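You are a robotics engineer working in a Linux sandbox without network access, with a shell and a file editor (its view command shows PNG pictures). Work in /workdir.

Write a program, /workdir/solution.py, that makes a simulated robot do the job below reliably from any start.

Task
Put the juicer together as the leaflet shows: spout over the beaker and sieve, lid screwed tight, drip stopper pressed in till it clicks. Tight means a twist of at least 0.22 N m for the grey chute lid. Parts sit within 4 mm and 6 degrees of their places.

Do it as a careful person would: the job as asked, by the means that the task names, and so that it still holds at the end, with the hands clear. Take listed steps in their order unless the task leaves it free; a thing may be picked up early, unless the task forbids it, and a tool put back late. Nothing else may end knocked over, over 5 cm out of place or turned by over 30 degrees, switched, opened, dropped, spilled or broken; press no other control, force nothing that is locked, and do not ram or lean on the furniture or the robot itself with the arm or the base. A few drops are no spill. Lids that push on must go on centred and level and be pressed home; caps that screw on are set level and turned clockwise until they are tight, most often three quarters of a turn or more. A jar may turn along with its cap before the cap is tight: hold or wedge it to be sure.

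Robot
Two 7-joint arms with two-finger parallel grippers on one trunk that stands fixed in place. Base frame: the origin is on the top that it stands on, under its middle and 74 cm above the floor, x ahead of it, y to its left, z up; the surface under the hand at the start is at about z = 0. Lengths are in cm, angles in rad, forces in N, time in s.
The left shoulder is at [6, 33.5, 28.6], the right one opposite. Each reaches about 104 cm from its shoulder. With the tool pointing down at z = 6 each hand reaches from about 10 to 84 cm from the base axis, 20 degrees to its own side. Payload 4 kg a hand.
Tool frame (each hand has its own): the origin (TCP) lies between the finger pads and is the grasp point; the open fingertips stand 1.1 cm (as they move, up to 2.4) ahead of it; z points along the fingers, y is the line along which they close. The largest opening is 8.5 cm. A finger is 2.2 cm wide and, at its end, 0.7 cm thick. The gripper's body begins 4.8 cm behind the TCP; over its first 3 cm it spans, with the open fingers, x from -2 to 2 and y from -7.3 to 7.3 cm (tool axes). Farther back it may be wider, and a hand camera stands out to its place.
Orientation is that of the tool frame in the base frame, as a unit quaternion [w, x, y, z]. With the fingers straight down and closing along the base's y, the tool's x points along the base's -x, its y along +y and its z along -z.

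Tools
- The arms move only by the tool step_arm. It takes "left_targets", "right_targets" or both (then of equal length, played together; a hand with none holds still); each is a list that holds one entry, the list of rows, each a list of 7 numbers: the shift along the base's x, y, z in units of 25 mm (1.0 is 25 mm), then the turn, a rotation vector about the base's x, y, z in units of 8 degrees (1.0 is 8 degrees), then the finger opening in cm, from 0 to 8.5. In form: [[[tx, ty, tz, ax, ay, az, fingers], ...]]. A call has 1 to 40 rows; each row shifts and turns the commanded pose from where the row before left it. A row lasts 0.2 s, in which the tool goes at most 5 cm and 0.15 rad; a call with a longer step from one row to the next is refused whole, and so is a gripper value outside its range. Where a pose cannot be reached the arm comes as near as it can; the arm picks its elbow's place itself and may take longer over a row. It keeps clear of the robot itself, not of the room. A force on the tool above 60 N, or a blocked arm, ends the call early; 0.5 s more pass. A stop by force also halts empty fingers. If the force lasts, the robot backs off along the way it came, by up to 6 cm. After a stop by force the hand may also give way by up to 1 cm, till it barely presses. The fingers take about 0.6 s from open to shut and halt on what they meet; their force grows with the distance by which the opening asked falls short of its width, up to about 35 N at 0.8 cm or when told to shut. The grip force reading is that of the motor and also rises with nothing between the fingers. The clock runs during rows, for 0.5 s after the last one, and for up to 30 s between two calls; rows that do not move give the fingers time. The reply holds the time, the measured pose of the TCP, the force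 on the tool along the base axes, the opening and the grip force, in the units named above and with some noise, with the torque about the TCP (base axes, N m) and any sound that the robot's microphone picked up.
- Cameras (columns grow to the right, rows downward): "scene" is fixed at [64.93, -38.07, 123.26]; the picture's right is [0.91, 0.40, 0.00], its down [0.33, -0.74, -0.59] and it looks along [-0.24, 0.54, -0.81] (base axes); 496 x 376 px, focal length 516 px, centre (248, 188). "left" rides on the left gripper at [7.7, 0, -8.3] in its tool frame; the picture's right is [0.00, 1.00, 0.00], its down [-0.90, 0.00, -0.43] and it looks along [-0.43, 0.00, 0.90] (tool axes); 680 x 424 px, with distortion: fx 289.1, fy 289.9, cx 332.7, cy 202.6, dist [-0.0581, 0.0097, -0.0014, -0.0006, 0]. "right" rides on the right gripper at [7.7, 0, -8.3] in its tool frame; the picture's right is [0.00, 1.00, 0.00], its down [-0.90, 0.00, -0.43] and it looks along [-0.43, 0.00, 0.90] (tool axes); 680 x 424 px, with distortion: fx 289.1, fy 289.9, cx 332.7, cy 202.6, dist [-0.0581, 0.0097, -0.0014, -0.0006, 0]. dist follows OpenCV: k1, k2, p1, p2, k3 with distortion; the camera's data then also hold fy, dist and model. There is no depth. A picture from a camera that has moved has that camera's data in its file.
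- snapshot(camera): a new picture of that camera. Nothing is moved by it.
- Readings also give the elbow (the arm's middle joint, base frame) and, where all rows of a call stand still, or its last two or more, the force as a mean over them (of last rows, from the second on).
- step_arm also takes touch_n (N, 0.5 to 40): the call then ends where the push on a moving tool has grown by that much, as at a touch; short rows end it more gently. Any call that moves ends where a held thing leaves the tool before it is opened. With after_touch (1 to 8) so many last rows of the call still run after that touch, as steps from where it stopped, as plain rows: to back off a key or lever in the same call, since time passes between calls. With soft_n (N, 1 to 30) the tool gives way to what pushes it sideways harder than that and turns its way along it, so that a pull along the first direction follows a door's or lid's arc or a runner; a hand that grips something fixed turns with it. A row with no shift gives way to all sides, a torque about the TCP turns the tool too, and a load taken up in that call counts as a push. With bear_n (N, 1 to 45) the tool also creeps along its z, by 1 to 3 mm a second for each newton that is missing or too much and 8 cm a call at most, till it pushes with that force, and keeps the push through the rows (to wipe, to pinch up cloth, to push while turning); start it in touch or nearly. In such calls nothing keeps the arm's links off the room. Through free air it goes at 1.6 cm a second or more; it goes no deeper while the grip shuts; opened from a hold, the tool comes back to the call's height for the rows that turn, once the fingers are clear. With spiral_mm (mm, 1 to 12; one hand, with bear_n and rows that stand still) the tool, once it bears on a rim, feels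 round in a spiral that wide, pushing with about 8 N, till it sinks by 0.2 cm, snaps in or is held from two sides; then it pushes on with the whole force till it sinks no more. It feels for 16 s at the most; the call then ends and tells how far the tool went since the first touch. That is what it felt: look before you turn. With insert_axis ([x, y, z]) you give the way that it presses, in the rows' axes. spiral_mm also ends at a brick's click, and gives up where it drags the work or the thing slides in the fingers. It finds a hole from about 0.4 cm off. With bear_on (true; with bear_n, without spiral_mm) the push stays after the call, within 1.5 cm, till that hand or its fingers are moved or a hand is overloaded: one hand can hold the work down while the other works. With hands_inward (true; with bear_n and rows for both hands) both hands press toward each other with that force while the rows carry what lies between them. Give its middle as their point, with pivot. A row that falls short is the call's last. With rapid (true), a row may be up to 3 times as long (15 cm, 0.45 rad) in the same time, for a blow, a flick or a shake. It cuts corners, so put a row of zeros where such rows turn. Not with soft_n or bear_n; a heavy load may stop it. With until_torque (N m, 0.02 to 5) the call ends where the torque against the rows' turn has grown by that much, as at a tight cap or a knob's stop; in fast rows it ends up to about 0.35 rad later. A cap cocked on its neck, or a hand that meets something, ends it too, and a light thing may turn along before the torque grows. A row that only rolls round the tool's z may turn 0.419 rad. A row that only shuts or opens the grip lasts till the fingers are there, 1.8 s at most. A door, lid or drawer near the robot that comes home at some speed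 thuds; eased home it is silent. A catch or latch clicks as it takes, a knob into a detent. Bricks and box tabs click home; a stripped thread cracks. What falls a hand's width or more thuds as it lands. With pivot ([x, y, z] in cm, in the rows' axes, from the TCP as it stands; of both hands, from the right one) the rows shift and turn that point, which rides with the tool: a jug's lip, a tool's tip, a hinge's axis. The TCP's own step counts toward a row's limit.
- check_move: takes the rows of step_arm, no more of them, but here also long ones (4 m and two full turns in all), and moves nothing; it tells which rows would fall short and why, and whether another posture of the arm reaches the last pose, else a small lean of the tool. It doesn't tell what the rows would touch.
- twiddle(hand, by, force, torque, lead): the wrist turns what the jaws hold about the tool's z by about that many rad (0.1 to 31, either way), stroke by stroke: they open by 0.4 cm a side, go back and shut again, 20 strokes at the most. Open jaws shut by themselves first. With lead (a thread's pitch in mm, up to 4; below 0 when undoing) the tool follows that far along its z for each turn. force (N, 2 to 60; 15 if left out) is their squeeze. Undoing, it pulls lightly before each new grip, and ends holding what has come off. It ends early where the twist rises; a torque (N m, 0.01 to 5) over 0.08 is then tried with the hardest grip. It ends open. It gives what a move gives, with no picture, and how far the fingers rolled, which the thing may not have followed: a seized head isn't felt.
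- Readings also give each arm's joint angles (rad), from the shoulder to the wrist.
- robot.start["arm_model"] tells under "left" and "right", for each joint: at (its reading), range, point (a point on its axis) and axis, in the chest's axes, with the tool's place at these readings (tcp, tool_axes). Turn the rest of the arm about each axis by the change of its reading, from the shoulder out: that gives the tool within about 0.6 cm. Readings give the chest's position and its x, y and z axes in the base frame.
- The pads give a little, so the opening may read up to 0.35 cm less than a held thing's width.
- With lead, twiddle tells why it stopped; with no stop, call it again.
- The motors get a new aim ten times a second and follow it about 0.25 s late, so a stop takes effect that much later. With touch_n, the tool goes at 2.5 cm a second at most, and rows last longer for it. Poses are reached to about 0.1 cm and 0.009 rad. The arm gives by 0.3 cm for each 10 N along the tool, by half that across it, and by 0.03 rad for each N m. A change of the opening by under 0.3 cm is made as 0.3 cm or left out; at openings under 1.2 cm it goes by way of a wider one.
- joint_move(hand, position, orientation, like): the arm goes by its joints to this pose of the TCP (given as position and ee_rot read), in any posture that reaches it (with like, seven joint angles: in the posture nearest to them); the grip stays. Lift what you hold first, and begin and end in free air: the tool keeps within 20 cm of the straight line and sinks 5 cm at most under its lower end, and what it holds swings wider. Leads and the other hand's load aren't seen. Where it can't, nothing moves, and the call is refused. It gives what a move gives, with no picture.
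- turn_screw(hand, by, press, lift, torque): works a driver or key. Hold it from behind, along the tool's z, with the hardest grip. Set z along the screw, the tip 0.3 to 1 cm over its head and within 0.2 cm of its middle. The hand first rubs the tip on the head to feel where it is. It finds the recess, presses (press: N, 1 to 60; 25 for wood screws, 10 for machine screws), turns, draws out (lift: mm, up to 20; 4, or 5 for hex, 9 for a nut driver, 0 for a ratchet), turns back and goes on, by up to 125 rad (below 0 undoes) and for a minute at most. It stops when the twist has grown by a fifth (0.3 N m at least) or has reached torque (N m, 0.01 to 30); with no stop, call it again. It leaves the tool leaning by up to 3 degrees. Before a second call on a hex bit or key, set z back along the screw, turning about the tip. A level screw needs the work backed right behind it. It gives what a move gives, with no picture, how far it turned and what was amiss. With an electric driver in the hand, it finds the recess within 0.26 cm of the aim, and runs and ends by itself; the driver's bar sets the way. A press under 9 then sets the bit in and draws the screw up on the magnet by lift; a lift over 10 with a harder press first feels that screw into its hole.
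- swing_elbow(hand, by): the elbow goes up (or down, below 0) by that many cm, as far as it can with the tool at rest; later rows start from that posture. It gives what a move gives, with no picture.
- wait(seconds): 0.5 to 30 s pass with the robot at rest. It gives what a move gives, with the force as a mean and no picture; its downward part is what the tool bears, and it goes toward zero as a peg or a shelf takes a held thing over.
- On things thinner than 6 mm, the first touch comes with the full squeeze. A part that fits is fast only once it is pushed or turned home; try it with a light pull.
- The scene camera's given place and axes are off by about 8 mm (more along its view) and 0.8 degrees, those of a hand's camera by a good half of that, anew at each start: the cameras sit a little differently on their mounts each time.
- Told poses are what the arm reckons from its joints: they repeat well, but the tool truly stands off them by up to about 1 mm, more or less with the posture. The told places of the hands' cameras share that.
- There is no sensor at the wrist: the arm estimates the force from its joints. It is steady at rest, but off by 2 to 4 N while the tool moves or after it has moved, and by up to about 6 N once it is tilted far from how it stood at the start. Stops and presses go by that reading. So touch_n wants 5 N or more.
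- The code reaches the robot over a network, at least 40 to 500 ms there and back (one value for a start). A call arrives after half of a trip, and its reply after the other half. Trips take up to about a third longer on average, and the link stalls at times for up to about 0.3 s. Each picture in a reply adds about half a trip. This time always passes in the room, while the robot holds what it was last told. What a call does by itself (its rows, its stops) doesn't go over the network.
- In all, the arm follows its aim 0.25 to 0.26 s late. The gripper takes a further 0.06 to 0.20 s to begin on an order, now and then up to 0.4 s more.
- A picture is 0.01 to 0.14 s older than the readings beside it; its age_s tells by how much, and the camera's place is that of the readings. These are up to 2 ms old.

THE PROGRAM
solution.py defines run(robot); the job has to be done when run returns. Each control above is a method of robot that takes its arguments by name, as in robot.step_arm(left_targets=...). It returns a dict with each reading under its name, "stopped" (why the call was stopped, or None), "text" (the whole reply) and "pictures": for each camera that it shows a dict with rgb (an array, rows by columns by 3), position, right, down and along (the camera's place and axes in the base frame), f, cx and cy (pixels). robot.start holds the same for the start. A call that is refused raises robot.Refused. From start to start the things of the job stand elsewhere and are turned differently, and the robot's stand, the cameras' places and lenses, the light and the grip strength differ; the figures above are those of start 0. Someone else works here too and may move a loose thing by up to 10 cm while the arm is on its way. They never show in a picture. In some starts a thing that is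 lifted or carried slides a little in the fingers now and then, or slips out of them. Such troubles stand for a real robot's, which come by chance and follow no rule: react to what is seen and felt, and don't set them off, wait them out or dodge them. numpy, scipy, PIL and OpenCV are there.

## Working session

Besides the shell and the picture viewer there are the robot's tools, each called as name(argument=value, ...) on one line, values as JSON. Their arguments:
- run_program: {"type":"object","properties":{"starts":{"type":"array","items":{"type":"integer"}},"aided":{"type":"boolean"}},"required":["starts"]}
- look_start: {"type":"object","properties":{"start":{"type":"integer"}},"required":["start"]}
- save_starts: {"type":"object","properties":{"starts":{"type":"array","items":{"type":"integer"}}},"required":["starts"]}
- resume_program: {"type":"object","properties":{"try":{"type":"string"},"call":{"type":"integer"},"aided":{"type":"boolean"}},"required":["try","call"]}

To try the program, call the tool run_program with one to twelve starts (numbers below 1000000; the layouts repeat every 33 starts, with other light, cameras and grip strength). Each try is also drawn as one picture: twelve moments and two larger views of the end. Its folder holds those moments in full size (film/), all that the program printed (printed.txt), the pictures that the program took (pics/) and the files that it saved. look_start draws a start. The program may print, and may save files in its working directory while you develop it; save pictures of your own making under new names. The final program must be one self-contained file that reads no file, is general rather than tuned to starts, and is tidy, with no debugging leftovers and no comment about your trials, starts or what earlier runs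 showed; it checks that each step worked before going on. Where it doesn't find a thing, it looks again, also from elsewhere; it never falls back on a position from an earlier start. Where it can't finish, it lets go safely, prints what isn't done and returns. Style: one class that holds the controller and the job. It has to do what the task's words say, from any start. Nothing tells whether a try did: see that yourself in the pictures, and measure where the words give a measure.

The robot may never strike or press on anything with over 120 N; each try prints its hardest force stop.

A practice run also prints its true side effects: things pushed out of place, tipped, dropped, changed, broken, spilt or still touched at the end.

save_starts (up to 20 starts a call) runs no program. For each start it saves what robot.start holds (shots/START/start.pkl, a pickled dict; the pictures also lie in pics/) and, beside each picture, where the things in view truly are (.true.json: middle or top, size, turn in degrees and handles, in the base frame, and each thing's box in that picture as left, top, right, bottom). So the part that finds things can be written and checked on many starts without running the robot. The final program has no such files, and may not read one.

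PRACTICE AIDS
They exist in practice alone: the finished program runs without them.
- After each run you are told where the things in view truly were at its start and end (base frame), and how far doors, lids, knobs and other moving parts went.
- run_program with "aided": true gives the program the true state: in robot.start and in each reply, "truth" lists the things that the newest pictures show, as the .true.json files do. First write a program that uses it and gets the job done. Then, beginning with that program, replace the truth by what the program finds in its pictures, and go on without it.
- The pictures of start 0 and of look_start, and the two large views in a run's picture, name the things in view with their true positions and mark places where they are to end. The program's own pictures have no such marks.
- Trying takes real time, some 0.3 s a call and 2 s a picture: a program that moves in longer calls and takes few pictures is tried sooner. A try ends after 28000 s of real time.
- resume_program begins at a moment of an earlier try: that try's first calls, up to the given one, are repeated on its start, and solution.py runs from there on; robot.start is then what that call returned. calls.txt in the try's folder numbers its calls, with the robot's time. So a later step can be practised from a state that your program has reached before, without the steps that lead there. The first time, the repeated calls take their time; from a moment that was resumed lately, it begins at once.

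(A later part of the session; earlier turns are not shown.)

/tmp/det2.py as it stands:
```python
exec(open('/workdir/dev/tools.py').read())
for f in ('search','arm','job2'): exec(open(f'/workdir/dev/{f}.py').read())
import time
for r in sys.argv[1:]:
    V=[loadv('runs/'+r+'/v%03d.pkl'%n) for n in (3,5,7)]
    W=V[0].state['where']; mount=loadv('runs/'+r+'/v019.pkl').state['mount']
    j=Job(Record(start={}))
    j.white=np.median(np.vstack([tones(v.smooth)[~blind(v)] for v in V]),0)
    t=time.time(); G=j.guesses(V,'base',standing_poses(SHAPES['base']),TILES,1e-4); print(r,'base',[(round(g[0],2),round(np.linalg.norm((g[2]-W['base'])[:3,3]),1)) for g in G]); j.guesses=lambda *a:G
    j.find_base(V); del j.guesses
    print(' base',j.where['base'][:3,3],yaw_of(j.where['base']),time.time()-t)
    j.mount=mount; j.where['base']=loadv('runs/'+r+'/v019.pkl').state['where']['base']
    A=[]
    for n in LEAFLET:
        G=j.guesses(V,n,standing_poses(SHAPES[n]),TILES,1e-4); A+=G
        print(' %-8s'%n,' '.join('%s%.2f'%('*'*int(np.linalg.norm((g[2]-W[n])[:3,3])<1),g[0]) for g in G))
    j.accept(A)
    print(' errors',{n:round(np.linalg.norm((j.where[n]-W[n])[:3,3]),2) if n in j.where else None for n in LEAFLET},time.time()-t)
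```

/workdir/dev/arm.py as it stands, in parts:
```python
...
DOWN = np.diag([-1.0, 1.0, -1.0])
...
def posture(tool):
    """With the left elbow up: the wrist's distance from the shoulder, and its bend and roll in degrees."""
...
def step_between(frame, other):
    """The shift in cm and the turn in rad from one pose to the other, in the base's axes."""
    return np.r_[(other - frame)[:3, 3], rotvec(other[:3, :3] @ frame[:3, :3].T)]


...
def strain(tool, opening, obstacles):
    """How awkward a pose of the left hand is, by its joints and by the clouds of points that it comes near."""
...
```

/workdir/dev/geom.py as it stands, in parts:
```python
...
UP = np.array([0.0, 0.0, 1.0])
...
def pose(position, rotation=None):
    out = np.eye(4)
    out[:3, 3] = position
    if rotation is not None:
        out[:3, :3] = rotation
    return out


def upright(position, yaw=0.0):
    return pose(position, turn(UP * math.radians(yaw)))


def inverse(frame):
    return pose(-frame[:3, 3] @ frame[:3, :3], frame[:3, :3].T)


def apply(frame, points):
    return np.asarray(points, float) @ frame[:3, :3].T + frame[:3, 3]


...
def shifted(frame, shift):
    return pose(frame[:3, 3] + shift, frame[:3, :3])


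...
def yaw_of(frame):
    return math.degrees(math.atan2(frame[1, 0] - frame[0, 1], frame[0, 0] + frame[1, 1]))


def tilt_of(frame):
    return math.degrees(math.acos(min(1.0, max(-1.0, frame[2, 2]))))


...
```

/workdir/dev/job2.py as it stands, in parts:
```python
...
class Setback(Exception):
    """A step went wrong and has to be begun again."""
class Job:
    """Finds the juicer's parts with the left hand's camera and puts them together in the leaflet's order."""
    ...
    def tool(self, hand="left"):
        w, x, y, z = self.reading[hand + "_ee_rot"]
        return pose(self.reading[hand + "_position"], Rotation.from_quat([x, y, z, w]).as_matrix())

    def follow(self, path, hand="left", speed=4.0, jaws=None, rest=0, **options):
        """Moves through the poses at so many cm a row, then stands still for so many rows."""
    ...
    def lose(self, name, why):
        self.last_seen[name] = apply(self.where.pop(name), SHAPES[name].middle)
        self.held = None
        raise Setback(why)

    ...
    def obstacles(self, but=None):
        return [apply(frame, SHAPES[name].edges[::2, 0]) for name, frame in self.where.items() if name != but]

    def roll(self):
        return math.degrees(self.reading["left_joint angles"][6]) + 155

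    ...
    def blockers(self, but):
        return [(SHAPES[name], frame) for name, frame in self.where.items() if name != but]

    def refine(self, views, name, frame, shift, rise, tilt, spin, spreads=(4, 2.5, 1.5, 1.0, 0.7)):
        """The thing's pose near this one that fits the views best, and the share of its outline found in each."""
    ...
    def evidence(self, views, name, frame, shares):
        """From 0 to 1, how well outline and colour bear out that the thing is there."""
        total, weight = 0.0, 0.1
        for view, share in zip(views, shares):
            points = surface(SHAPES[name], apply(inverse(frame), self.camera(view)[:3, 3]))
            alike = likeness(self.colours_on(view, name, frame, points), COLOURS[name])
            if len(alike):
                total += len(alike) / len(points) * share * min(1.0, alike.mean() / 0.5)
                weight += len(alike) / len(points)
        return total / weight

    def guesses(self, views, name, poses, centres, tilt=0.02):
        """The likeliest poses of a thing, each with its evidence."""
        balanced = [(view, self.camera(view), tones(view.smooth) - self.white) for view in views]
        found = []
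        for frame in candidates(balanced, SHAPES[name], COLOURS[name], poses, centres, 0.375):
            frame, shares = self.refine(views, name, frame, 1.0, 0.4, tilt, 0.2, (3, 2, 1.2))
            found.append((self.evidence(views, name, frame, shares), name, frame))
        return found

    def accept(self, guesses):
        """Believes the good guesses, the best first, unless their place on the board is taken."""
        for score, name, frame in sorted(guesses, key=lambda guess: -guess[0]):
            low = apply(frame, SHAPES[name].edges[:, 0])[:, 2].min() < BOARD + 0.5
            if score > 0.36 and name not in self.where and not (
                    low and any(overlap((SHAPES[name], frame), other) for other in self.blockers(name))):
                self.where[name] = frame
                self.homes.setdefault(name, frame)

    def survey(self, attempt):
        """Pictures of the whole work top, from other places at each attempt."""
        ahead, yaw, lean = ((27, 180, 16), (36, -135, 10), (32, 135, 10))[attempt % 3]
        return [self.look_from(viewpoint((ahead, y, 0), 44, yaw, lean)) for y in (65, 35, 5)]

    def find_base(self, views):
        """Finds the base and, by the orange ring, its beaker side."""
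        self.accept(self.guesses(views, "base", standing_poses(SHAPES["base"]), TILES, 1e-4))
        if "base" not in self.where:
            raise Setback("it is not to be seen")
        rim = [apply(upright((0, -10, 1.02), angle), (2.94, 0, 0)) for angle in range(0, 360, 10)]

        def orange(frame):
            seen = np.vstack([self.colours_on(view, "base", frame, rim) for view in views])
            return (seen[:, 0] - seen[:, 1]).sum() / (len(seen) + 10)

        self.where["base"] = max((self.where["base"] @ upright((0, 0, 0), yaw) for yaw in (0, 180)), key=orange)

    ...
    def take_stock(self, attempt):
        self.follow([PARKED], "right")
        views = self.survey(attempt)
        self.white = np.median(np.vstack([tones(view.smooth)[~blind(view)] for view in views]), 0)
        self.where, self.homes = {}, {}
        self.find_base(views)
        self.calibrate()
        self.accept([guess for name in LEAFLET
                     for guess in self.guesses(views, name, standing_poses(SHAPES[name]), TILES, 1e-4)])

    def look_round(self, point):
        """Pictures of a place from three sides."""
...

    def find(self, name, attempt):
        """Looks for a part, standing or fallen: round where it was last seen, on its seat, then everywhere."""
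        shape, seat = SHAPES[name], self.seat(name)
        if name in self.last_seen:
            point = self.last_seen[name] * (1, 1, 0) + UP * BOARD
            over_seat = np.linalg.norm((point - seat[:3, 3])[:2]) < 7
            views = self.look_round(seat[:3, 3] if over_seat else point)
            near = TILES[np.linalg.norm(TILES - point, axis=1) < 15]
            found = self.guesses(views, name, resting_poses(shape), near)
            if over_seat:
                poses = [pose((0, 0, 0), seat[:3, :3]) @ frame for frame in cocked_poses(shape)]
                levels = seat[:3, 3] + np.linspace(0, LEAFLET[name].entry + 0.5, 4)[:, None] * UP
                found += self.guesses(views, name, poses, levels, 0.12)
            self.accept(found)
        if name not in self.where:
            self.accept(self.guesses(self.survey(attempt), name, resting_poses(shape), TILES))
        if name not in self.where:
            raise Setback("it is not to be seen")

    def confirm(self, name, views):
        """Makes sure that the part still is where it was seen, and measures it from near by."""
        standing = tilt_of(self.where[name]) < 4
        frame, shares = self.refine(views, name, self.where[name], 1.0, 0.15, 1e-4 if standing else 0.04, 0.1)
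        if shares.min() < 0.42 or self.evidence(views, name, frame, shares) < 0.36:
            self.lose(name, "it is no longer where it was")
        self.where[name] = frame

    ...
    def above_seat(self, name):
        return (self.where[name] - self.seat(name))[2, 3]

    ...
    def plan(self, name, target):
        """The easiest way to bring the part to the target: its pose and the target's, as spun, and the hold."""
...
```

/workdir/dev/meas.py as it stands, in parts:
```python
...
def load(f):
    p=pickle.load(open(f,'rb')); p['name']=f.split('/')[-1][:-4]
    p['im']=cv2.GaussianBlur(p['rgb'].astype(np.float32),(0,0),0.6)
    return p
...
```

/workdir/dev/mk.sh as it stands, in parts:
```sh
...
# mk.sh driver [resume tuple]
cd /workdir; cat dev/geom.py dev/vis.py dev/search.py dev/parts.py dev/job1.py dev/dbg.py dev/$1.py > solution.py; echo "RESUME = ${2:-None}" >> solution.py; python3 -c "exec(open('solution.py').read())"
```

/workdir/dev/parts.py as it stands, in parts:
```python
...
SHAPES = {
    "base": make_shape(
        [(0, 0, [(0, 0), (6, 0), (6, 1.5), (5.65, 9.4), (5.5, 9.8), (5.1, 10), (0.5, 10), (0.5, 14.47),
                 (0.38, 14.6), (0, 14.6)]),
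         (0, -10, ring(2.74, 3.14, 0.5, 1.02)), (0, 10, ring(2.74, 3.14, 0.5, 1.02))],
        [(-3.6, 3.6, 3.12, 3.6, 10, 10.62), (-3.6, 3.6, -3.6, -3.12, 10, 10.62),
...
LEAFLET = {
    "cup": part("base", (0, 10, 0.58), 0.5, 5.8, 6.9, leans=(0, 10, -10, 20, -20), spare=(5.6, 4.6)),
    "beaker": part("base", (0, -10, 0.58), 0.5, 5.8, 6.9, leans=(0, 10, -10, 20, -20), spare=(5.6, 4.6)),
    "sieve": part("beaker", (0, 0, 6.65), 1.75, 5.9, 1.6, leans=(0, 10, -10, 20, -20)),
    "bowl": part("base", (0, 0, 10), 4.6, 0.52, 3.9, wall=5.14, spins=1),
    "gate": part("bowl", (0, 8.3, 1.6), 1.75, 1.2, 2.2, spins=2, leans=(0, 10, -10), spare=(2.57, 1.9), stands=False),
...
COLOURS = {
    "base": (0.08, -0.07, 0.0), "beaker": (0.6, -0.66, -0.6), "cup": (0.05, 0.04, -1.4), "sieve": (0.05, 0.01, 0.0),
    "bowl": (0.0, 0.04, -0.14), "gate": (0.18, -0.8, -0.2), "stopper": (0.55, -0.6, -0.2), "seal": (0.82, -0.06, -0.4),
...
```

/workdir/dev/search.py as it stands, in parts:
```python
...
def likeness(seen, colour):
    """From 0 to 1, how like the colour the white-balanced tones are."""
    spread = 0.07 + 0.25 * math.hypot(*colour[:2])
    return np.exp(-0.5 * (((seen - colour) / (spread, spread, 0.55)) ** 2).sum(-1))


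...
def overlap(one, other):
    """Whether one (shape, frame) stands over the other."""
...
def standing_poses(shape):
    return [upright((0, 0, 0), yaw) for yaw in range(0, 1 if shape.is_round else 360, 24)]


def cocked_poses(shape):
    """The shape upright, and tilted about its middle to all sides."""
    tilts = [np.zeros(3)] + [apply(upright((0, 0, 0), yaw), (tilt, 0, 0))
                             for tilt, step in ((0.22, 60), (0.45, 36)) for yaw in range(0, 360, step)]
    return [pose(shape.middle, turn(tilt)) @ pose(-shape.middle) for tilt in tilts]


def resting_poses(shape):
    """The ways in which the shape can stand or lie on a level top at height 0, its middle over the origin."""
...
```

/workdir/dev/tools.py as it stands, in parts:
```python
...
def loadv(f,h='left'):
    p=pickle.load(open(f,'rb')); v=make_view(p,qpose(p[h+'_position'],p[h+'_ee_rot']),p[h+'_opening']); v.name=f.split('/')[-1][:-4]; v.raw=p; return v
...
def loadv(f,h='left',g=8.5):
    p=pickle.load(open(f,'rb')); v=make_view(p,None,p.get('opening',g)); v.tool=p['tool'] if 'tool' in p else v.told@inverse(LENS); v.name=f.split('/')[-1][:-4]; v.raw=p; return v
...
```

View /workdir/pics/a.png

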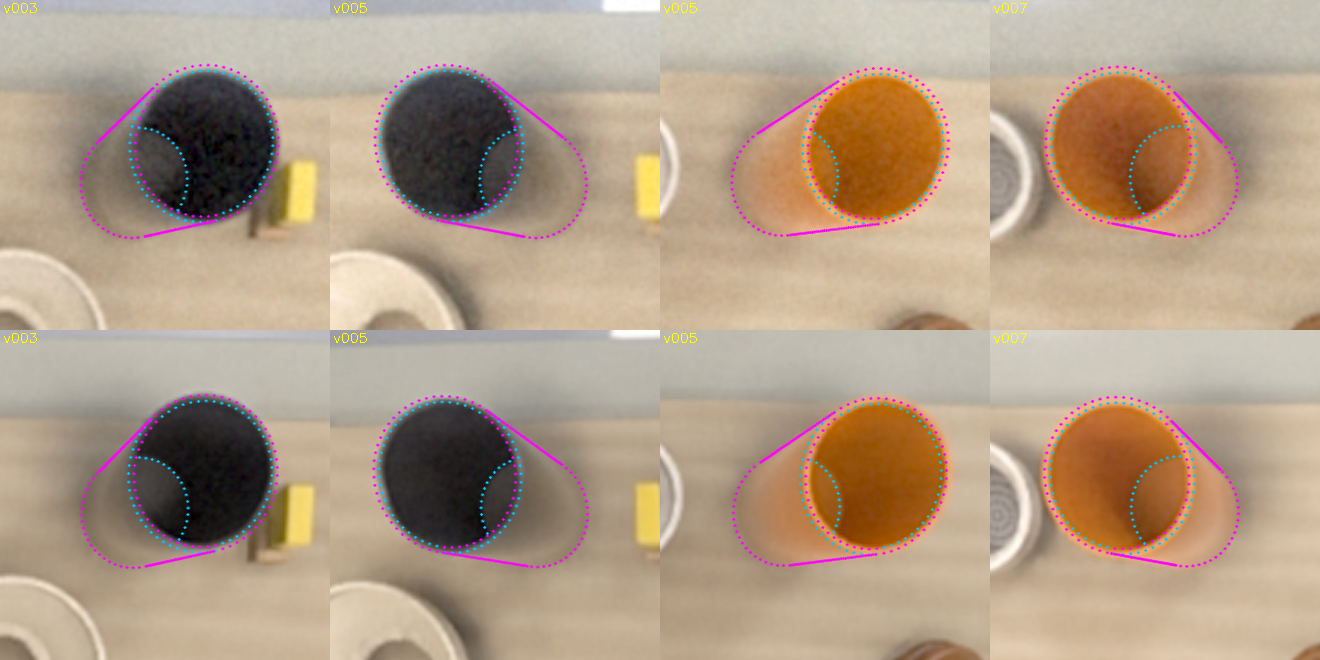

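```bash
cd /workdir/dev; python3 - <<'E'
s=open('search.py').read()
s=s.replace("spread = 0.07 + 0.25 * math.hypot(*colour[:2])","spread = 0.07 + 0.25 * math.hypot(*colour[:2]) + 0.02 * colour[2] ** 2")
open('search.py','w').write(s)
s=open('parts.py').read()
s=s.replace('"cup": (0.05, 0.04, -1.4)','"cup": (0.04, 0.08, -1.65)').replace('"beaker": (0.6, -0.66, -0.6)','"beaker": (0.72, -0.85, -0.8)')
open('parts.py','w').write(s)
s=open('job2.py').read()
s=s.replace("share * min(1.0, alike.mean() / 0.5)","share * min(1.0, np.sort(alike)[len(alike) // 3:].mean() / 0.55)")
a=s.index("    def accept(self"); b=s.index("    def survey(")
s=s[:a]+'''    def accept(self, guesses, least=0.27):
        """Believes the guesses with enough evidence, the best first, unless their place is taken."""
        for score, name, frame in sorted(guesses, key=lambda guess: -guess[0]):
            if score < least or name in self.where:
                continue
            hosted = name in self.homes and np.linalg.norm((frame - self.seat(name))[:2, 3]) < 4
            if hosted or not any(overlap((SHAPES[name], frame), other) for other in self.blockers(name)):
                self.where[name] = frame
                self.homes.setdefault(name, frame)

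'''+s[b:]
a=s.index("    def find(self"); b=s.index("    def confirm(")
s=s[:a]+'''    def find(self, name, attempt):
        """Looks for a part, standing or fallen: round where it was last seen, on its seat, then everywhere."""
        shape, seat, found = SHAPES[name], self.seat(name), []
        if name in self.last_seen:
            point = self.last_seen[name] * (1, 1, 0) + UP * BOARD
            over_seat = np.linalg.norm((point - seat[:3, 3])[:2]) < 7
            views = self.look_round(seat[:3, 3] if over_seat else point)
            found += self.guesses(views, name, resting_poses(shape), TILES[np.linalg.norm(TILES - point, axis=1) < 15])
            if over_seat:
                poses = [pose((0, 0, 0), seat[:3, :3]) @ frame for frame in cocked_poses(shape)]
                levels = seat[:3, 3] + np.linspace(0, LEAFLET[name].entry + 0.5, 4)[:, None] * UP
                found += self.guesses(views, name, poses, levels, 0.12)
            self.accept(found, 0.55)
        if name not in self.where:
            self.accept(found + self.guesses(self.survey(attempt), name, resting_poses(shape), TILES))
        if name not in self.where:
            raise Setback("it is not to be seen")

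'''+s[b:]
s=s.replace('''self.accept(self.guesses(views, "base", standing_poses(SHAPES["base"]), TILES, 1e-4))''','''self.accept(self.guesses(views, "base", standing_poses(SHAPES["base"])[:8], TILES, 1e-4))''')
open('job2.py','w').write(s)
E
cd /workdir; (OMP_NUM_THREADS=1 python3 /tmp/det2.py 016_start101 016_start102 016_start103 016_start104 > /tmp/d1.txt 2>&1 &  OMP_NUM_THREADS=1 python3 /tmp/det2.py 016_start105 016_start106 016_start107 016_start108 > /tmp/d2.txt 2>&1; wait); sed 's/np.float64//g' /tmp/d1.txt | head -15;  sed 's/np.float64//g' /tmp/d1.txt /tmp/d2.txt | grep "errors\|cup  \|beaker  \|^ base" | tr -d "'()"
```

```text
016_start101 base [((0.57), (1.0)), ((0.55), (0.9)), ((0.42), (1.0)), ((0.32), (2.5)), ((0.28), (2.2)), ((0.28), (2.7))]
 base [23.916 35.426  0.102] 0.2349943819273652 31.488374710083008
 cup      *0.38 0.33 0.30 0.18 0.28 0.13
 beaker   *0.59 0.10 0.07 0.22 0.03 0.02
 sieve    *0.80 0.52 0.40 0.42 0.35 0.35
 bowl     *0.73 *0.59 *0.48 *0.50 *0.36 0.26
 gate     *0.60 *0.62 *0.56 *0.51 0.10 0.18
 stopper  *0.80 0.45 0.43 0.33 0.08 0.24
 seal     *0.86 0.16 *0.44 0.06 0.10
 wiper    *0.74 0.04 0.14 0.13 0.06 0.15
 basket   *0.80 0.36 0.29 0.23 0.27 0.13
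 auger    *0.72 0.15 0.32 0.14 0.18 0.07
 lid      *0.69 0.36 0.09 0.30 0.15 0.18
 hopper   *0.80 0.10 0.36 0.18 0.35 0.20
 pusher   *0.74 0.41 0.37 0.32 0.17 0.25
 base [23.916 35.426  0.102] 0.2349943819273652 31.488374710083008
 cup      *0.38 0.33 0.30 0.18 0.28 0.13
 beaker   *0.59 0.10 0.07 0.22 0.03 0.02
 errors {cup: 0.23, beaker: 0.23, sieve: 0.19, bowl: 0.18, gate: 0.13, stopper: 0.14, seal: 0.19, wiper: 0.14, basket: 0.2, auger: 0.15, lid: 0.11, hopper: 0.15, pusher: 0.14} 76.77201104164124
 base [23.113 35.427  0.253] -0.35586731405371536 33.75809121131897
 cup      *0.41 0.35 0.28 0.21 0.31 0.15
 beaker   *0.51 0.08 0.16 0.25 0.04 0.02
 errors {cup: 0.17, beaker: 0.18, sieve: 0.15, bowl: 0.21, gate: 0.04, stopper: 0.08, seal: 0.14, wiper: 0.09, basket: 0.18, auger: 0.18, lid: 0.09, hopper: 0.1, pusher: 0.18} 84.65450239181519
 base [23.209 34.909  0.569] -0.11660653902336479 33.66602659225464
 cup      *0.42 0.36 0.30 0.15 0.09 0.13
 beaker   *0.72 0.06 0.09 0.11 0.23 0.06
 errors {cup: 0.33, beaker: 0.1, sieve: 0.12, bowl: 0.1, gate: 0.39, stopper: 0.11, seal: 0.17, wiper: 0.24, basket: 0.11, auger: 0.19, lid: 0.25, hopper: 0.18, pusher: 0.23} 83.14607214927673
 base [23.232 35.004  0.727] -0.26436352885270115 33.40864419937134
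 cup      *0.37 0.27 0.30 0.22 0.28 0.13
 beaker   *0.52 0.07 0.25 0.24 0.04 0.02
 errors {cup: 0.24, beaker: 0.13, sieve: 0.1, bowl: 0.14, gate: 0.1, stopper: 0.09, seal: 0.12, wiper: 0.14, basket: 0.1, auger: 0.08, lid: 0.14, hopper: 0.15, pusher: 0.12} 84.97079062461853
 base [23.189 34.805  0.401] -0.04638724314633749 31.481431007385254
 cup      *0.36 0.32 0.33 0.23 0.26 0.12
 beaker   *0.54 0.07 0.10 0.22 0.03 0.02
 errors {cup: 0.31, beaker: 0.24, sieve: 0.24, bowl: 0.28, gate: 0.17, stopper: 0.15, seal: 0.24, wiper: 0.13, basket: 0.18, auger: 0.25, lid: 0.16, hopper: 0.69, pusher: 0.08} 76.60876750946045
 base [23.828 35.429  0.85 ] 0.28772954427938213 33.93766927719116
 cup      *0.46 0.37 0.33 0.25 *0.28 0.12
 beaker   *0.57 0.06 0.10 0.03 0.01 0.19
 errors {cup: 0.26, beaker: 0.21, sieve: 0.22, bowl: 0.22, gate: 0.08, stopper: 0.16, seal: 0.21, wiper: 0.13, basket: 0.2, auger: 0.25, lid: 0.11, hopper: 0.13, pusher: 0.04} 85.90485548973083
 base [23.211 35.546  1.412] -0.20612395826427468 33.25298094749451
 cup      *0.42 0.34 0.31 0.23 *0.29 0.05
 beaker   *0.56 0.06 0.03 0.01 0.21 0.00
 errors {cup: 0.24, beaker: 0.2, sieve: 0.17, bowl: 0.18, gate: 0.05, stopper: 0.06, seal: 0.17, wiper: 0.1, basket: 0.16, auger: 0.16, lid: 0.11, hopper: 0.12, pusher: 0.04} 81.92290306091309
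 base [23.163 35.309  0.71 ] -0.19737653527581617 32.93105387687683
 cup      *0.38 0.32 0.28 0.21 0.27 0.13
 beaker   *0.47 0.07 0.22 0.04 0.09 0.02
 errors {cup: 0.3, beaker: 0.15, sieve: 0.19, bowl: 0.2, gate: 0.12, stopper: 0.1, seal: 0.19, wiper: 0.1, basket: 0.21, auger: 0.2, lid: 0.15, hopper: 0.1, pusher: 0.14} 84.56287598609924
```

```bash
cd /workdir/dev; python3 - <<'E'
s=open('job2.py').read()
s=s.replace('''        self.accept(self.guesses(views, "base", standing_poses(SHAPES["base"])[:8], TILES, 1e-4))
''','''        self.accept(self.guesses(views, "base", [upright((0, 0, 0), yaw) for yaw in range(0, 180, 20)], TILES))
''')
s=s.replace("def guesses(self, views, name, poses, centres, tilt=0.02):","def guesses(self, views, name, poses, centres, rise=0.4, tilt=1e-4):")
s=s.replace("frame, 1.0, 0.4, tilt, 0.2, (3, 2, 1.2))","frame, 1.0, rise, tilt, 0.2, (3, 2, 1.2))")
s=s.replace("standing_poses(SHAPES[name]), TILES, 1e-4)])","standing_poses(SHAPES[name]), TILES, 0.1)])")
s=s.replace("poses, levels, 0.12)","poses, levels, tilt=0.12)")
s=s.replace('''            frame, shares = self.refine(views, name, frame, 1.0, rise, tilt, 0.2, (3, 2, 1.2))
''','''            frame, shares = self.refine(views, name, frame, 1.0, rise, max(tilt, 0.04 * (tilt_of(frame) > 6)), 0.2,
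                                        (3, 2, 1.2))
''')
open('job2.py','w').write(s)
E
cat > /tmp/det3.py <<'E'
exec(open('/workdir/dev/tools.py').read())
for f in ('search','arm','job2'): exec(open(f'/workdir/dev/{f}.py').read())
import time,re
for r in sys.argv[1:]:
    L=lambda n: loadv('runs/'+r+'/v%03d.pkl'%n)
    V=[L(n) for n in (3,5,7)]; W=V[0].state['where']; S=L(19).state
    j=Job(Record(start={})); Q=[L(n) for n in (3,5,7,9,11,13,15,17)]; j.look_from=lambda t:Q.pop(0); j.follow=lambda *a,**k:0
    t=time.time(); j.take_stock(0)
    print(r,'mount diff',j.mount-S['mount'],'base diff',(j.where['base']-S['where']['base'])[:3,3],round(yaw_of(j.where['base']),2),round(time.time()-t))
    print('  xy',[float(round(np.linalg.norm((j.where[n]-W[n])[:2,3]),2)) for n in LEAFLET],'\n  z',[float(round((j.where[n]-W[n])[2,3],2)) for n in LEAFLET], 'yaws',yaw_of(j.where['bowl']).__round__(1),yaw_of(j.where['gate']).__round__(1))
    txt=open('runs/'+r+'/printed.txt').read(); out=[]; seen=set(); W0=dict(j.where)
    for m in re.finditer(r'^(\w+) plan.*\n.*\n  \[(\d+)\] snap left\n.*\n.*\n  \[(\d+)\] snap left',txt,re.M):
        n=m.group(1)
        if n in seen: continue
        seen.add(n); vs=[L(int(m.group(k))) for k in (2,3)]; j.where=dict(vs[0].state['where']); j.where[n]=W0[n]
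        o=n
        for k in (1,2):
            F,sh=j.refine(vs[:k],n,j.where[n],1,.15,1e-4,.1); j.where[n]=F; o+=' %.2f/%.2f'%(sh.min(),j.evidence(vs[:k],n,F,sh))
        out.append(o+' z%.2f'%F[2,3])
    print('  '+' | '.join(out))
E
cd /workdir; (OMP_NUM_THREADS=1 python3 /tmp/det3.py 016_start101 016_start102 016_start103 016_start104 > /tmp/d1.txt 2>&1 &  OMP_NUM_THREADS=1 python3 /tmp/det3.py 016_start105 016_start106 016_start107 016_start108 > /tmp/d2.txt 2>&1; wait); cat /tmp/d1.txt /tmp/d2.txt
```

```text
016_start101 mount diff [-0.    -0.001  0.001 -0.     0.    -0.   ] base diff [-0.     0.    -0.001] 0.08 68
  xy [0.13, 0.18, 0.16, 0.12, 0.13, 0.13, 0.15, 0.13, 0.15, 0.12, 0.11, 0.13, 0.11] 
  z [0.14, 0.1, 0.09, 0.09, 0.03, -0.05, 0.1, 0.02, 0.09, 0.07, -0.0, 0.03, -0.04] yaws 0.0 -179.8
  cup 0.62/0.56 0.59/0.62 z0.96 | beaker 0.75/0.69 0.74/0.71 z0.96 | sieve 0.94/0.85 0.82/0.83 z1.05 | bowl 0.77/0.70 0.14/0.44 z0.99 | gate 0.73/0.67 0.71/0.69 z0.77 | stopper 0.89/0.81 0.85/0.81 z1.24 | seal 0.91/0.83 0.88/0.81 z0.98 | wiper 0.79/0.72 0.76/0.73 z1.08 | basket 0.73/0.67 0.65/0.64 z1.01 | auger 0.86/0.78 0.80/0.79 z1.09 | lid 0.81/0.74 0.79/0.76 z1.06 | hopper 0.90/0.82 0.78/0.80 z1.05 | pusher 0.78/0.71 0.70/0.70 z0.82
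016_start102 mount diff [ 0. -0.  0. -0. -0.  0.] base diff [-0.     0.    -0.001] 0.23 70
  xy [0.1, 0.15, 0.14, 0.16, 0.03, 0.08, 0.11, 0.09, 0.14, 0.14, 0.09, 0.1, 0.05] 
  z [0.1, 0.08, 0.06, 0.08, -0.02, -0.14, 0.07, -0.02, 0.08, 0.08, -0.01, -0.01, -0.09] yaws -0.4 -0.4
  cup 0.65/0.50 0.58/0.57 z0.88 | beaker 0.78/0.65 0.71/0.67 z0.93 | sieve 0.94/0.86 0.82/0.84 z1.01 | bowl 0.79/0.72 0.75/0.73 z0.94 | gate 0.76/0.69 0.67/0.69 z0.73 | stopper 0.88/0.80 0.87/0.83 z1.19 | seal 0.91/0.83 0.12/0.44 z0.81 | wiper 0.81/0.73 0.80/0.76 z0.94 | basket 0.73/0.67 0.69/0.66 z0.92 | auger 0.87/0.79 0.81/0.80 z1.01 | lid 0.84/0.76 0.82/0.79 z0.96 | hopper 0.91/0.83 0.79/0.81 z0.92 | pusher 0.79/0.72 0.70/0.70 z0.78
016_start103 mount diff [ 0.    -0.001  0.    -0.    -0.     0.   ] base diff [-0.  0. -0.] -0.05 71
  xy [0.22, 0.07, 0.08, 0.04, 0.11, 0.08, 0.1, 0.16, 0.04, 0.06, 0.19, 0.18, 0.19] 
  z [0.19, 0.04, 0.07, 0.05, 0.07, -0.01, 0.12, 0.12, 0.07, 0.09, 0.13, 0.02, 0.07] yaws 0.5 -178.7
  cup 0.64/0.50 0.63/0.54 z0.98 | beaker 0.87/0.79 0.79/0.75 z1.02 | sieve 0.95/0.86 0.84/0.85 z1.04 | bowl 0.79/0.72 0.75/0.73 z1.01 | gate 0.75/0.68 0.72/0.71 z0.78 | stopper 0.91/0.83 0.88/0.84 z1.26 | seal 0.94/0.85 0.90/0.87 z1.01 | wiper 0.83/0.76 0.83/0.80 z1.07 | basket 0.82/0.75 0.72/0.74 z1.09 | auger 0.88/0.80 0.79/0.79 z1.10 | lid 0.87/0.79 0.14/0.47 z1.06 | hopper 0.90/0.82 0.81/0.81 z1.05 | pusher 0.80/0.73 0.74/0.73 z0.83
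016_start104 mount diff [-0. -0. -0. -0.  0.  0.] base diff [-0. -0.  0.] 0.06 72
  xy [0.2, 0.1, 0.03, 0.03, 0.08, 0.04, 0.04, 0.1, 0.04, 0.0, 0.09, 0.1, 0.11] 
  z [0.1, 0.04, 0.08, 0.09, 0.04, -0.04, 0.1, 0.07, 0.06, 0.07, 0.09, 0.06, 0.02] yaws -0.1 -178.5
  cup 0.61/0.45 0.57/0.48 z0.91 | beaker 0.65/0.54 0.63/0.58 z0.95 | sieve 0.92/0.84 0.79/0.82 z1.05 | bowl 0.74/0.67 0.21/0.48 z1.02 | gate 0.71/0.65 0.66/0.66 z0.76 | stopper 0.87/0.79 0.85/0.81 z1.21 | seal 0.88/0.80 0.84/0.78 z0.98 | wiper 0.77/0.70 0.75/0.72 z1.07 | basket 0.71/0.65 0.65/0.65 z1.01 | auger 0.85/0.78 0.78/0.78 z1.06 | lid 0.75/0.69 0.74/0.72 z1.05 | hopper 0.89/0.81 0.82/0.81 z1.05 | pusher 0.71/0.65 0.69/0.66 z0.84
016_start105 mount diff [-0.001 -0.001 -0.    -0.     0.    -0.   ] base diff [-0. -0.  0.] 0.24 66
  xy [0.16, 0.2, 0.1, 0.08, 0.11, 0.08, 0.08, 0.03, 0.11, 0.1, 0.02, 0.06, 0.08] 
  z [0.18, -0.08, 0.17, 0.14, 0.11, -0.03, 0.19, 0.08, 0.09, 0.16, 0.12, 0.12, 0.0] yaws 0.0 1.5
  cup 0.54/0.49 0.51/0.55 z0.95 | beaker 0.75/0.67 0.67/0.66 z0.95 | sieve 0.93/0.85 0.79/0.82 z1.05 | bowl 0.75/0.69 0.72/0.70 z0.99 | gate 0.65/0.59 0.66/0.64 z0.84 | stopper 0.88/0.80 0.84/0.78 z1.18 | seal 0.90/0.82 0.88/0.84 z0.93 | wiper 0.78/0.71 0.78/0.74 z1.03 | basket 0.74/0.68 0.65/0.66 z0.99 | auger 0.85/0.78 0.78/0.78 z1.09 | lid 0.81/0.73 0.78/0.76 z1.02 | hopper 0.91/0.82 0.80/0.81 z1.03 | pusher 0.76/0.70 0.67/0.68 z0.82
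016_start106 mount diff [ 0.  0. -0.  0. -0. -0.] base diff [0.    0.    0.001] 0.13 74
  xy [0.08, 0.1, 0.1, 0.11, 0.05, 0.1, 0.09, 0.05, 0.11, 0.12, 0.05, 0.03, 0.02] 
  z [0.17, -0.11, 0.15, 0.11, 0.05, 0.0, 0.16, 0.07, 0.12, 0.16, 0.08, 0.06, 0.02] yaws 0.2 -178.9
  cup 0.65/0.59 0.62/0.64 z1.01 | beaker 0.82/0.66 0.80/0.67 z0.99 | sieve 0.94/0.86 0.85/0.85 z1.03 | bowl 0.79/0.72 0.73/0.71 z1.05 | gate 0.80/0.73 0.70/0.71 z0.88 | stopper 0.92/0.84 0.90/0.87 z1.31 | seal 0.93/0.84 0.90/0.87 z1.03 | wiper 0.82/0.74 0.81/0.78 z1.08 | basket 0.74/0.68 0.70/0.68 z1.04 | auger 0.87/0.80 0.80/0.80 z1.15 | lid 0.86/0.78 0.85/0.81 z1.07 | hopper 0.92/0.84 0.82/0.83 z1.06 | pusher 0.80/0.73 0.71/0.72 z0.90
016_start107 mount diff [ 0.     0.    -0.001  0.    -0.     0.   ] base diff [0.    0.    0.001] 0.18 69
  xy [0.15, 0.12, 0.08, 0.11, 0.03, 0.08, 0.08, 0.05, 0.09, 0.08, 0.05, 0.06, 0.0] 
  z [-0.02, 0.0, 0.12, 0.09, 0.04, -0.09, 0.14, 0.05, 0.09, 0.11, 0.08, 0.05, -0.02] yaws -0.1 179.6
  cup 0.66/0.60 0.63/0.65 z0.97 | beaker 0.76/0.69 0.75/0.73 z0.98 | sieve 0.93/0.85 0.08/0.46 z1.01 | bowl 0.78/0.71 0.73/0.71 z1.00 | gate 0.70/0.64 0.66/0.65 z0.85 | stopper 0.91/0.82 0.84/0.82 z1.16 | seal 0.92/0.84 0.88/0.85 z0.98 | wiper 0.79/0.72 0.78/0.75 z1.00 | basket 0.73/0.66 0.69/0.67 z0.99 | auger 0.87/0.79 0.76/0.77 z1.09 | lid 0.83/0.75 0.82/0.79 z1.01 | hopper 0.91/0.82 0.80/0.81 z1.01 | pusher 0.78/0.71 0.69/0.69 z0.88
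016_start108 mount diff [-0. -0.  0. -0.  0.  0.] base diff [-0. -0. -0.] 0.27 73
  xy [0.06, 0.12, 0.04, 0.09, 0.1, 0.09, 0.03, 0.05, 0.06, 0.05, 0.08, 0.04, 0.11] 
  z [0.12, -0.04, 0.13, 0.11, 0.06, -0.08, 0.16, 0.05, 0.12, 0.14, 0.1, 0.05, -0.04] yaws -0.3 178.1
  cup 0.60/0.51 0.56/0.58 z0.95 | beaker 0.74/0.60 0.70/0.65 z0.96 | sieve 0.93/0.85 0.81/0.82 z1.03 | bowl 0.78/0.71 0.73/0.71 z1.00 | gate 0.76/0.69 0.69/0.68 z0.79 | stopper 0.90/0.82 0.88/0.84 z1.26 | seal 0.91/0.83 0.87/0.78 z0.97 | wiper 0.80/0.72 0.79/0.75 z1.06 | basket 0.73/0.67 0.67/0.67 z1.02 | auger 0.86/0.78 0.78/0.77 z1.10 | lid 0.82/0.75 0.81/0.77 z1.02 | hopper 0.92/0.83 0.81/0.82 z1.02 | pusher 0.78/0.71 0.69/0.69 z0.82
```

```bash
cd /workdir/dev; python3 - <<'E'
s=open('job2.py').read()
s=s.replace('''        standing = tilt_of(self.where[name]) < 4
        frame, shares = self.refine(views, name, self.where[name], 1.0, 0.15, 1e-4 if standing else 0.04, 0.1)
''','''        frame, rise = self.where[name], 0.15
        over_board = (frame - self.where["base"])[2, 3]
        if tilt_of(frame) < 1 and abs(over_board) < 0.25 and name != "stopper":
            frame, rise = shifted(frame, -UP * over_board), 0.05
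        frame, shares = self.refine(views, name, frame, 1.0, rise, 0.04 if tilt_of(frame) > 1 else 1e-4, 0.1)
''')
s=s.replace("self.evidence(views, name, frame, shares) < 0.36","self.evidence(views, name, frame, shares) < 0.33")
open('job2.py','w').write(s)
E
cat > dbg2.py <<'E'


import pickle, time, builtins, traceback
np.set_printoptions(precision=3, suppress=True, linewidth=200)
LOG = []
def log(*a):
    if not LOG: LOG.append(open('log.txt', 'a'))
    builtins.print(*a, file=LOG[0], flush=True)
def print(*a):
    log('>>>', *a)
    if 'in place' not in str(a[0]): builtins.print(*a)
TRUE = dict(beaker='orange beaker', cup='black pulp cup', sieve='white sieve', bowl='grey juicing bowl', seal='red seal', wiper='green wiper ring', basket='strainer basket', auger='brown auger', hopper='cream hopper', pusher='black pusher', gate='yellow pulp gate', lid='grey chute lid', stopper='orange drip stopper', base='juicer base')
def fmt(F): return '%s tilt %.0f yaw %.0f' % (F[:3, 3].round(2), tilt_of(F), yaw_of(F))
class Spy:
    def __init__(s, r): s.r = r; s.start = r.start; s.Refused = r.Refused; s.n = 0; s.last = r.start; s.job = None; s.c0 = 0; s.truth = {t['name']: t for t in r.start.get('truth') or []}; s.stamp = {}
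    def true(s, n):
        t = s.truth.get(TRUE[n])
        return 'TRUE@%s %s yaw %s tilt %s z %s' % (s.stamp.get(TRUE[n]), t['centre'], t['yaw'], t['tilt'], t['foot_top_z']) if t else ''
    def inhand(s, n, fresh):
        t = s.truth.get(TRUE[n])
        if not t: return ''
        c = apply(inverse(s.job.tool()), t['centre'])
        if fresh: s.c0 = c
        d = c - s.c0
        est = apply(s.job.tool() @ s.job.grip, (0, 0.1 * (n == 'bowl'), t['size'][2] / 2))
        return 'true %s tilt %d err %s%s' % (d.round(2), t['tilt'], (est - t['centre']).round(2), ' MOVED' * bool(np.linalg.norm(d) > 0.22))
    def __getattr__(s, k):
        def call(**kw):
            s.n += 1
            o = getattr(s.r, k)(**kw)
            for t in o.get('truth') or []: s.truth[t['name']] = t; s.stamp[t['name']] = s.n
            if k == 'snapshot':
                cam = kw['camera']; p = dict(o['pictures'][cam]); j = s.job
                p['tool'] = j.tool(cam); p['opening'] = min(8.5, s.last[cam + '_opening'])
                p['truth'] = o.get('truth'); p['camera'] = cam
                p['state'] = {a: b for a, b in vars(j).items() if a not in ('robot', 'reading')}
                p['rgb'] = cv2.imencode('.png', p['rgb'])[1]
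                pickle.dump(p, open('v%03d.pkl' % s.n, 'wb'))
                log('  [%d] snap %s' % (s.n, cam))
            elif 'time' in o and k != 'check_move':
                s.last = o; h = 'right' if 'right_targets' in kw or kw.get('hand') == 'right' else 'left'
                R = Rotation.from_quat(np.roll(o[h + '_ee_rot'], -1)).as_matrix() @ DOWN
                extra = [l for l in o['text'].split('\n') if not l.startswith(('time', 'left', 'right_', 'right joints', 'chest', 'stopped in'))]
                log('  [%d] %.0fs %s%s %s' % (s.n, o['time'], h[0], '' if k == 'step_arm' else k, {a: b for a, b in kw.items() if 'targets' not in a and a != 'hand'} or ''), o[h + '_position'], 'yaw %.1f tilt %.1f' % (yaw_of(R), tilt_of(R)), 'F', o[h + '_ft_force'], 'g', o[h + '_opening'], o[h + '_finger_force'], 'j4 %.2f j6 %.2f j7 %.2f' % tuple(o[h + '_joint angles'][i] for i in (3, 5, 6)), (o['stopped'] or '')[:150], extra or '')
            else:
                log('  [%d] %s %s' % (s.n, k, o['text']))
            return o
        return call
class Dev(Job):
    drops = {}
    quiet = False
    def refine(s, views, name, frame, *a):
        F, sh = Job.refine(s, views, name, frame, *a)
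        if not Dev.quiet: log('   fit', name, 'moved', (F - frame)[:3, 3].round(2), fmt(F), sh.round(2))
        return F, sh
    def guesses(s, views, name, *a, **k):
        Dev.quiet = True; t = time.time(); G = Job.guesses(s, views, name, *a, **k); Dev.quiet = False
        log('   guesses', name, '%.0fs' % (time.time() - t), ' | '.join('%.2f %s t%.0f' % (g[0], apply(g[2], SHAPES[name].middle).round(1), tilt_of(g[2])) for g in sorted(G, key=lambda g: -g[0])[:4]), s.robot.true(name))
        return G
    def sense_grip(s, fresh=False):
        before = s.known_grip; v = Job.sense_grip(s, fresh); d = step_between(before, s.grip)
        c = apply(s.grip, SHAPES[s.held].middle) - apply(before, SHAPES[s.held].middle)
        log('   grip', s.held, c.round(2), np.degrees(d[3:]).round(1), 'SLID' * (s.known_grip is not before and not fresh), 'above %.2f' % s.above_seat(s.held), s.robot.inhand(s.held, fresh))
        return v
    def plan(s, name, target):
        a, b, h = Job.plan(s, name, target); o = s.obstacles(name)
        log(name, 'plan', 'w', h.width, 'pen %.2f' % h.penalty, 'take %.2f' % strain(a @ h.tool, h.gap, o), fmt(a @ h.tool @ pose((0, 0, 0), DOWN)), 'put %.2f' % strain(b @ h.tool, h.width + .8, o), fmt(b @ h.tool @ pose((0, 0, 0), DOWN)))
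        return a, b, h
    def is_seated(s, name, play):
        ok = Job.is_seated(s, name, play); e = inverse(s.seat(name)) @ s.where[name]
        if np.linalg.norm(e[:3, 3]) < 6: log('   RESULT', name, ok, fmt(e), s.robot.true(name))
        return ok
    def travel(s, goal, jaws=None):
        if s.held in Dev.drops:
            f = Dev.drops.pop(s.held); follow = s.follow
            def dropping(path, **k):
                del s.follow
                n = max(2, int(len(path) * f)); follow(path[:n]); log('   DROP', s.held, fmt(s.where[s.held]))
                follow([shifted(path[n - 1], (path[min(n, len(path) - 1)] - path[n - 1])[:3, 3] * 0.3)], jaws=min(8.5, s.hold.width + 1.0), rest=2)
                s.lose(s.held, 'dropped on purpose')
            s.follow = dropping
        Job.travel(s, goal, jaws)
def restore(job, path):
    vars(job).update(pickle.load(open('/workdir/runs/' + path, 'rb'))['state'])
def run(robot):
    spy = Spy(robot); job = Dev(spy); spy.job = job
    try: exec(SCRIPT)
    except Exception: builtins.print(traceback.format_exc()[-1500:])
    log('END', *['\n  %s %s' % (n, spy.true(n)) for n in LEAFLET])
E
cat > mk2.sh <<'E'
#!/bin/bash
# mk2.sh [script]: with a script, the logging wrapper is added
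cd /workdir; cat dev/geom.py dev/vis.py dev/search.py dev/parts.py dev/arm.py dev/job2.py > solution.py
if [ -n "$1" ]; then cat dev/dbg2.py >> solution.py; python3 -c "import sys; print('SCRIPT =', repr(sys.argv[1]))" "$1" >> solution.py; fi
python3 -c "exec(open('solution.py').read())"
E
cat > log2.sh <<'E'
#!/bin/bash
grep -v "\] snap " /workdir/runs/$1/log.txt | sed 's/stopped in row \([0-9]*\) (\(left\|right\) hand): the force on the tool changed by as much as was asked[^[]*/TOUCH /; s/stopped in row 2 (left hand): //; s/; the commanded pose is now the measured one//; s/, .insert_axis.: \[0, 0, -1\]//' | cut -c1-${2:-260}
E
chmod +x mk2.sh log2.sh; ./mk2.sh "job.run()"; cd ..; cat > /tmp/t.py <<'E'
exec(open('/workdir/dev/tools.py').read())
for f in ('search','arm','job2'): exec(open(f'/workdir/dev/{f}.py').read())
import time
j=Job(Record(start={})); j.where=dict(loadv('runs/016_start103/v019.pkl').state['where'])
for n in LEAFLET:
    t=time.time(); a,b,h=j.plan(n,j.seat(n)); o=j.obstacles(n); D=pose((0,0,0),DOWN)
    print(n,'take %.2f put %.2f'%(strain(a@h.tool,h.gap,o),strain(b@h.tool,h.width+.8,o)),'yaws %.0f %.0f tilt %.0f'%(yaw_of(a@h.tool@D),yaw_of(b@h.tool@D),tilt_of(b@h.tool@D)),(b@h.tool)[:3,3],np.round(posture(b@h.tool)),'%.1fs'%(time.time()-t)); j.where[n]=b
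E
python3 /tmp/t.py; grep -h " plan " runs/016_start103/printed.txt
```

```text
cup take 0.00 put 0.02 yaws -135 -120 tilt 10 [23.653 45.152 10.35 ] [ 29.  36. 162.] 0.2s
beaker take 0.00 put 0.12 yaws 165 120 tilt 10 [23.637 24.902 10.35 ] [ 27.  34. 202.] 0.2s
sieve take 0.05 put 2.21 yaws -135 120 tilt 10 [23.635 24.906 11.677] [ 28.  38. 203.] 0.2s
bowl take 0.14 put 0.10 yaws 180 180 tilt 0 [23.577 40.167 17.313] [ 27.  45. 201.] 0.0s
gate take 0.05 put 2.28 yaws 180 180 tilt 0 [23.58  43.327 17.217] [ 28.  44. 209.] 0.0s
stopper take 0.05 put 2.05 yaws -135 135 tilt 0 [23.567 26.427 16.976] [ 27.  44. 203.] 0.0s
seal take 0.00 put 11.75 yaws -165 -165 tilt 4 [23.655 35.049 15.032] [ 26.  42. 172.] 0.1s
wiper take 0.00 put 5.67 yaws -120 180 tilt 0 [23.57  30.447 19.585] [ 28.  51. 170.] 0.1s
basket take 0.00 put 7.30 yaws 135 180 tilt 0 [23.57  31.072 20.685] [ 29.  54. 172.] 0.1s
auger take 0.00 put 0.47 yaws 150 -165 tilt 0 [23.573 35.027 19.959] [ 28.  53. 170.] 0.0s
lid take 0.04 put 0.00 yaws -120 -165 tilt 0 [23.573 35.027 24.222] [ 32.  63. 170.] 0.0s
hopper take 0.00 put 0.01 yaws -135 180 tilt 0 [23.57  30.927 28.661] [ 36.  73. 172.] 0.1s
pusher take 0.02 put 0.84 yaws -105 -150 tilt 0 [23.573 35.027 29.094] [ 36.  74. 155.] 0.0s
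cup plan 0.0 0.02 lean -10 yaws -135 -120
beaker plan 0.0 0.14 lean -10 yaws 165 120
sieve plan 0.07 2.22 lean -10 yaws -135 120
bowl plan 0.12 0.1 lean 0 yaws 180 180
gate plan 0.05 2.28 lean 0 yaws 180 180
stopper plan 0.05 2.05 lean 0 yaws -135 135
stopper plan 0.66 2.05 lean 0 yaws 119 135
seal plan 0.0 11.75 lean -4 yaws -165 -165
wiper plan 0.0 5.67 lean 0 yaws -120 180
basket plan 0.0 7.3 lean 0 yaws 135 180
auger plan 0.0 0.53 lean 0 yaws 150 -165
lid plan 0.0 0.0 lean 0 yaws -105 -165
lid plan 0.0 0.0 lean 0 yaws -121 -165
hopper plan 0.0 0.01 lean 0 yaws -135 180
pusher plan 0.0 0.84 lean 0 yaws -105 -150
```

run_program(starts=[111,112], aided=true)

```text
start 111: the program ran to its end; ended at 263 s after 146 calls; force stops 0; side effects: none; picture: runs/019_start111/film.png
truly, at the start (base frame, cm): orange beaker middle [41.0, 17.5, 5.1], turned 90.0 degrees; black pulp cup middle [41.7, 51.7, 5.1], turned 90.0 degrees; white sieve middle [41.0, 26.5, 2.4], turned 90.0 degrees; grey juicing bowl middle [20.0, 6.6, 3.9], turned 90.0 degrees; red seal middle [41.0, 33.5, 1.6], turned 90.0 degrees; green wiper ring middle [33.0, 70.5, 3.9], turned 90.0 degrees; strainer basket middle [32.5, 0.5, 4.4], turned 90.0 degrees; brown auger middle [32.5, 10.5, 3.8], turned 90.0 degrees; cream hopper middle [33.9, 58.3, 3.0], turned 90.0 degrees; black pusher middle [21.5, 69.5, 5.3], turned 90.0 degrees; yellow pulp gate middle [41.0, 45.3, 2.7], turned 90.0 degrees; grey chute lid middle [20.7, 57.8, 4.9], turned 90.0 degrees; orange drip stopper middle [41.0, 39.5, 2.4], turned 90.0 degrees; juicer base middle [23.5, 35.0, 8.2], turned 90.0 degrees; juicer board middle [29.5, 35.0, 1.1], turned 90.0 degrees
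truly, at the end (base frame, cm): orange beaker middle [23.6, 25.1, 5.7], turned 45.0 degrees; black pulp cup middle [23.5, 45.0, 5.7], turned 105.0 degrees; white sieve middle [23.5, 25.2, 9.6], turned -15.0 degrees; grey juicing bowl middle [23.6, 35.1, 13.9], turned 90.0 degrees; red seal middle [41.1, 33.5, 1.6], turned 90.0 degrees; green wiper ring middle [33.0, 70.5, 3.9], turned 90.0 degrees; strainer basket middle [32.5, 0.5, 4.4], turned 90.0 degrees; brown auger middle [32.5, 10.5, 3.8], turned 90.0 degrees; cream hopper middle [33.9, 58.3, 3.0], turned 90.0 degrees; black pusher middle [21.5, 69.5, 5.3], turned 90.0 degrees; yellow pulp gate middle [23.7, 43.3, 14.3], turned 90.0 degrees; grey chute lid middle [20.7, 57.8, 4.9], turned 90.0 degrees; orange drip stopper middle [23.6, 26.4, 14.6], turned 15.0 degrees; juicer base middle [23.5, 35.0, 8.2], turned 90.0 degrees; juicer board middle [29.5, 35.0, 1.1], turned 90.0 degrees
seal: the fingers missed it
seal: the hand cannot get at it
seal: the hand cannot get at it
seal: the hand cannot get at it
seal: the hand cannot get at it
seal: the hand cannot get at it
seal: the hand cannot get at it
Not done: seal, wiper, basket, auger, lid, hopper, pusher

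start 112: the program ran to its end; ended at 368 s after 194 calls; force stops 0; side effects: none; picture: runs/019_start112/film.png
truly, at the start (base frame, cm): orange beaker middle [41.0, 17.5, 5.1], turned 90.0 degrees; black pulp cup middle [41.7, 51.7, 5.1], turned 90.0 degrees; white sieve middle [41.0, 26.5, 2.4], turned 90.0 degrees; grey juicing bowl middle [20.0, 6.6, 3.9], turned 90.0 degrees; red seal middle [41.0, 33.5, 1.6], turned 90.0 degrees; green wiper ring middle [33.0, 70.5, 3.9], turned 90.0 degrees; strainer basket middle [32.5, 0.5, 4.4], turned 90.0 degrees; brown auger middle [32.5, 10.5, 3.8], turned 90.0 degrees; cream hopper middle [33.9, 58.3, 3.0], turned 90.0 degrees; black pusher middle [21.5, 69.5, 5.3], turned 90.0 degrees; yellow pulp gate middle [41.0, 45.3, 2.7], turned 90.0 degrees; grey chute lid middle [20.7, 57.8, 4.9], turned 90.0 degrees; orange drip stopper middle [41.0, 39.5, 2.4], turned 90.0 degrees; juicer base middle [23.5, 35.0, 8.2], turned 90.0 degrees; juicer board middle [29.5, 35.0, 1.1], turned 90.0 degrees
truly, at the end (base frame, cm): orange beaker middle [23.5, 25.0, 5.7], turned 45.0 degrees; black pulp cup middle [23.4, 44.9, 5.7], turned 105.0 degrees; white sieve middle [23.5, 25.1, 9.6], turned -15.0 degrees; grey juicing bowl middle [23.6, 35.2, 13.9], turned 90.0 degrees; red seal middle [23.6, 35.0, 12.8], turned 92.0 degrees; green wiper ring middle [33.0, 70.5, 3.9], turned 90.0 degrees; strainer basket middle [32.5, 0.5, 4.4], turned 90.0 degrees; brown auger middle [32.5, 10.5, 3.8], turned 90.0 degrees; cream hopper middle [33.9, 58.3, 3.0], turned 90.0 degrees; black pusher middle [21.5, 69.5, 5.3], turned 90.0 degrees; yellow pulp gate middle [23.7, 43.3, 14.3], turned 90.0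 degrees; grey chute lid middle [20.7, 57.8, 4.9], turned 90.0 degrees; orange drip stopper middle [23.6, 26.5, 14.6], turned 0.0 degrees; juicer base middle [23.6, 35.0, 8.2], turned 90.0 degrees; juicer board middle [29.5, 35.0, 1.1], turned 90.0 degrees; juicer leaflet middle [-2.4, 62.5, 13.3], turned 97.0 degrees
seal: the arm was stopped on its way
seal: the arm was stopped on its way
seal: the arm was stopped on its way
seal: the arm was stopped on its way
seal: the arm was stopped on its way
seal: the arm was stopped on its way
seal: the arm was stopped on its way
Not done: seal, wiper, basket, auger, lid, hopper, pusher
```

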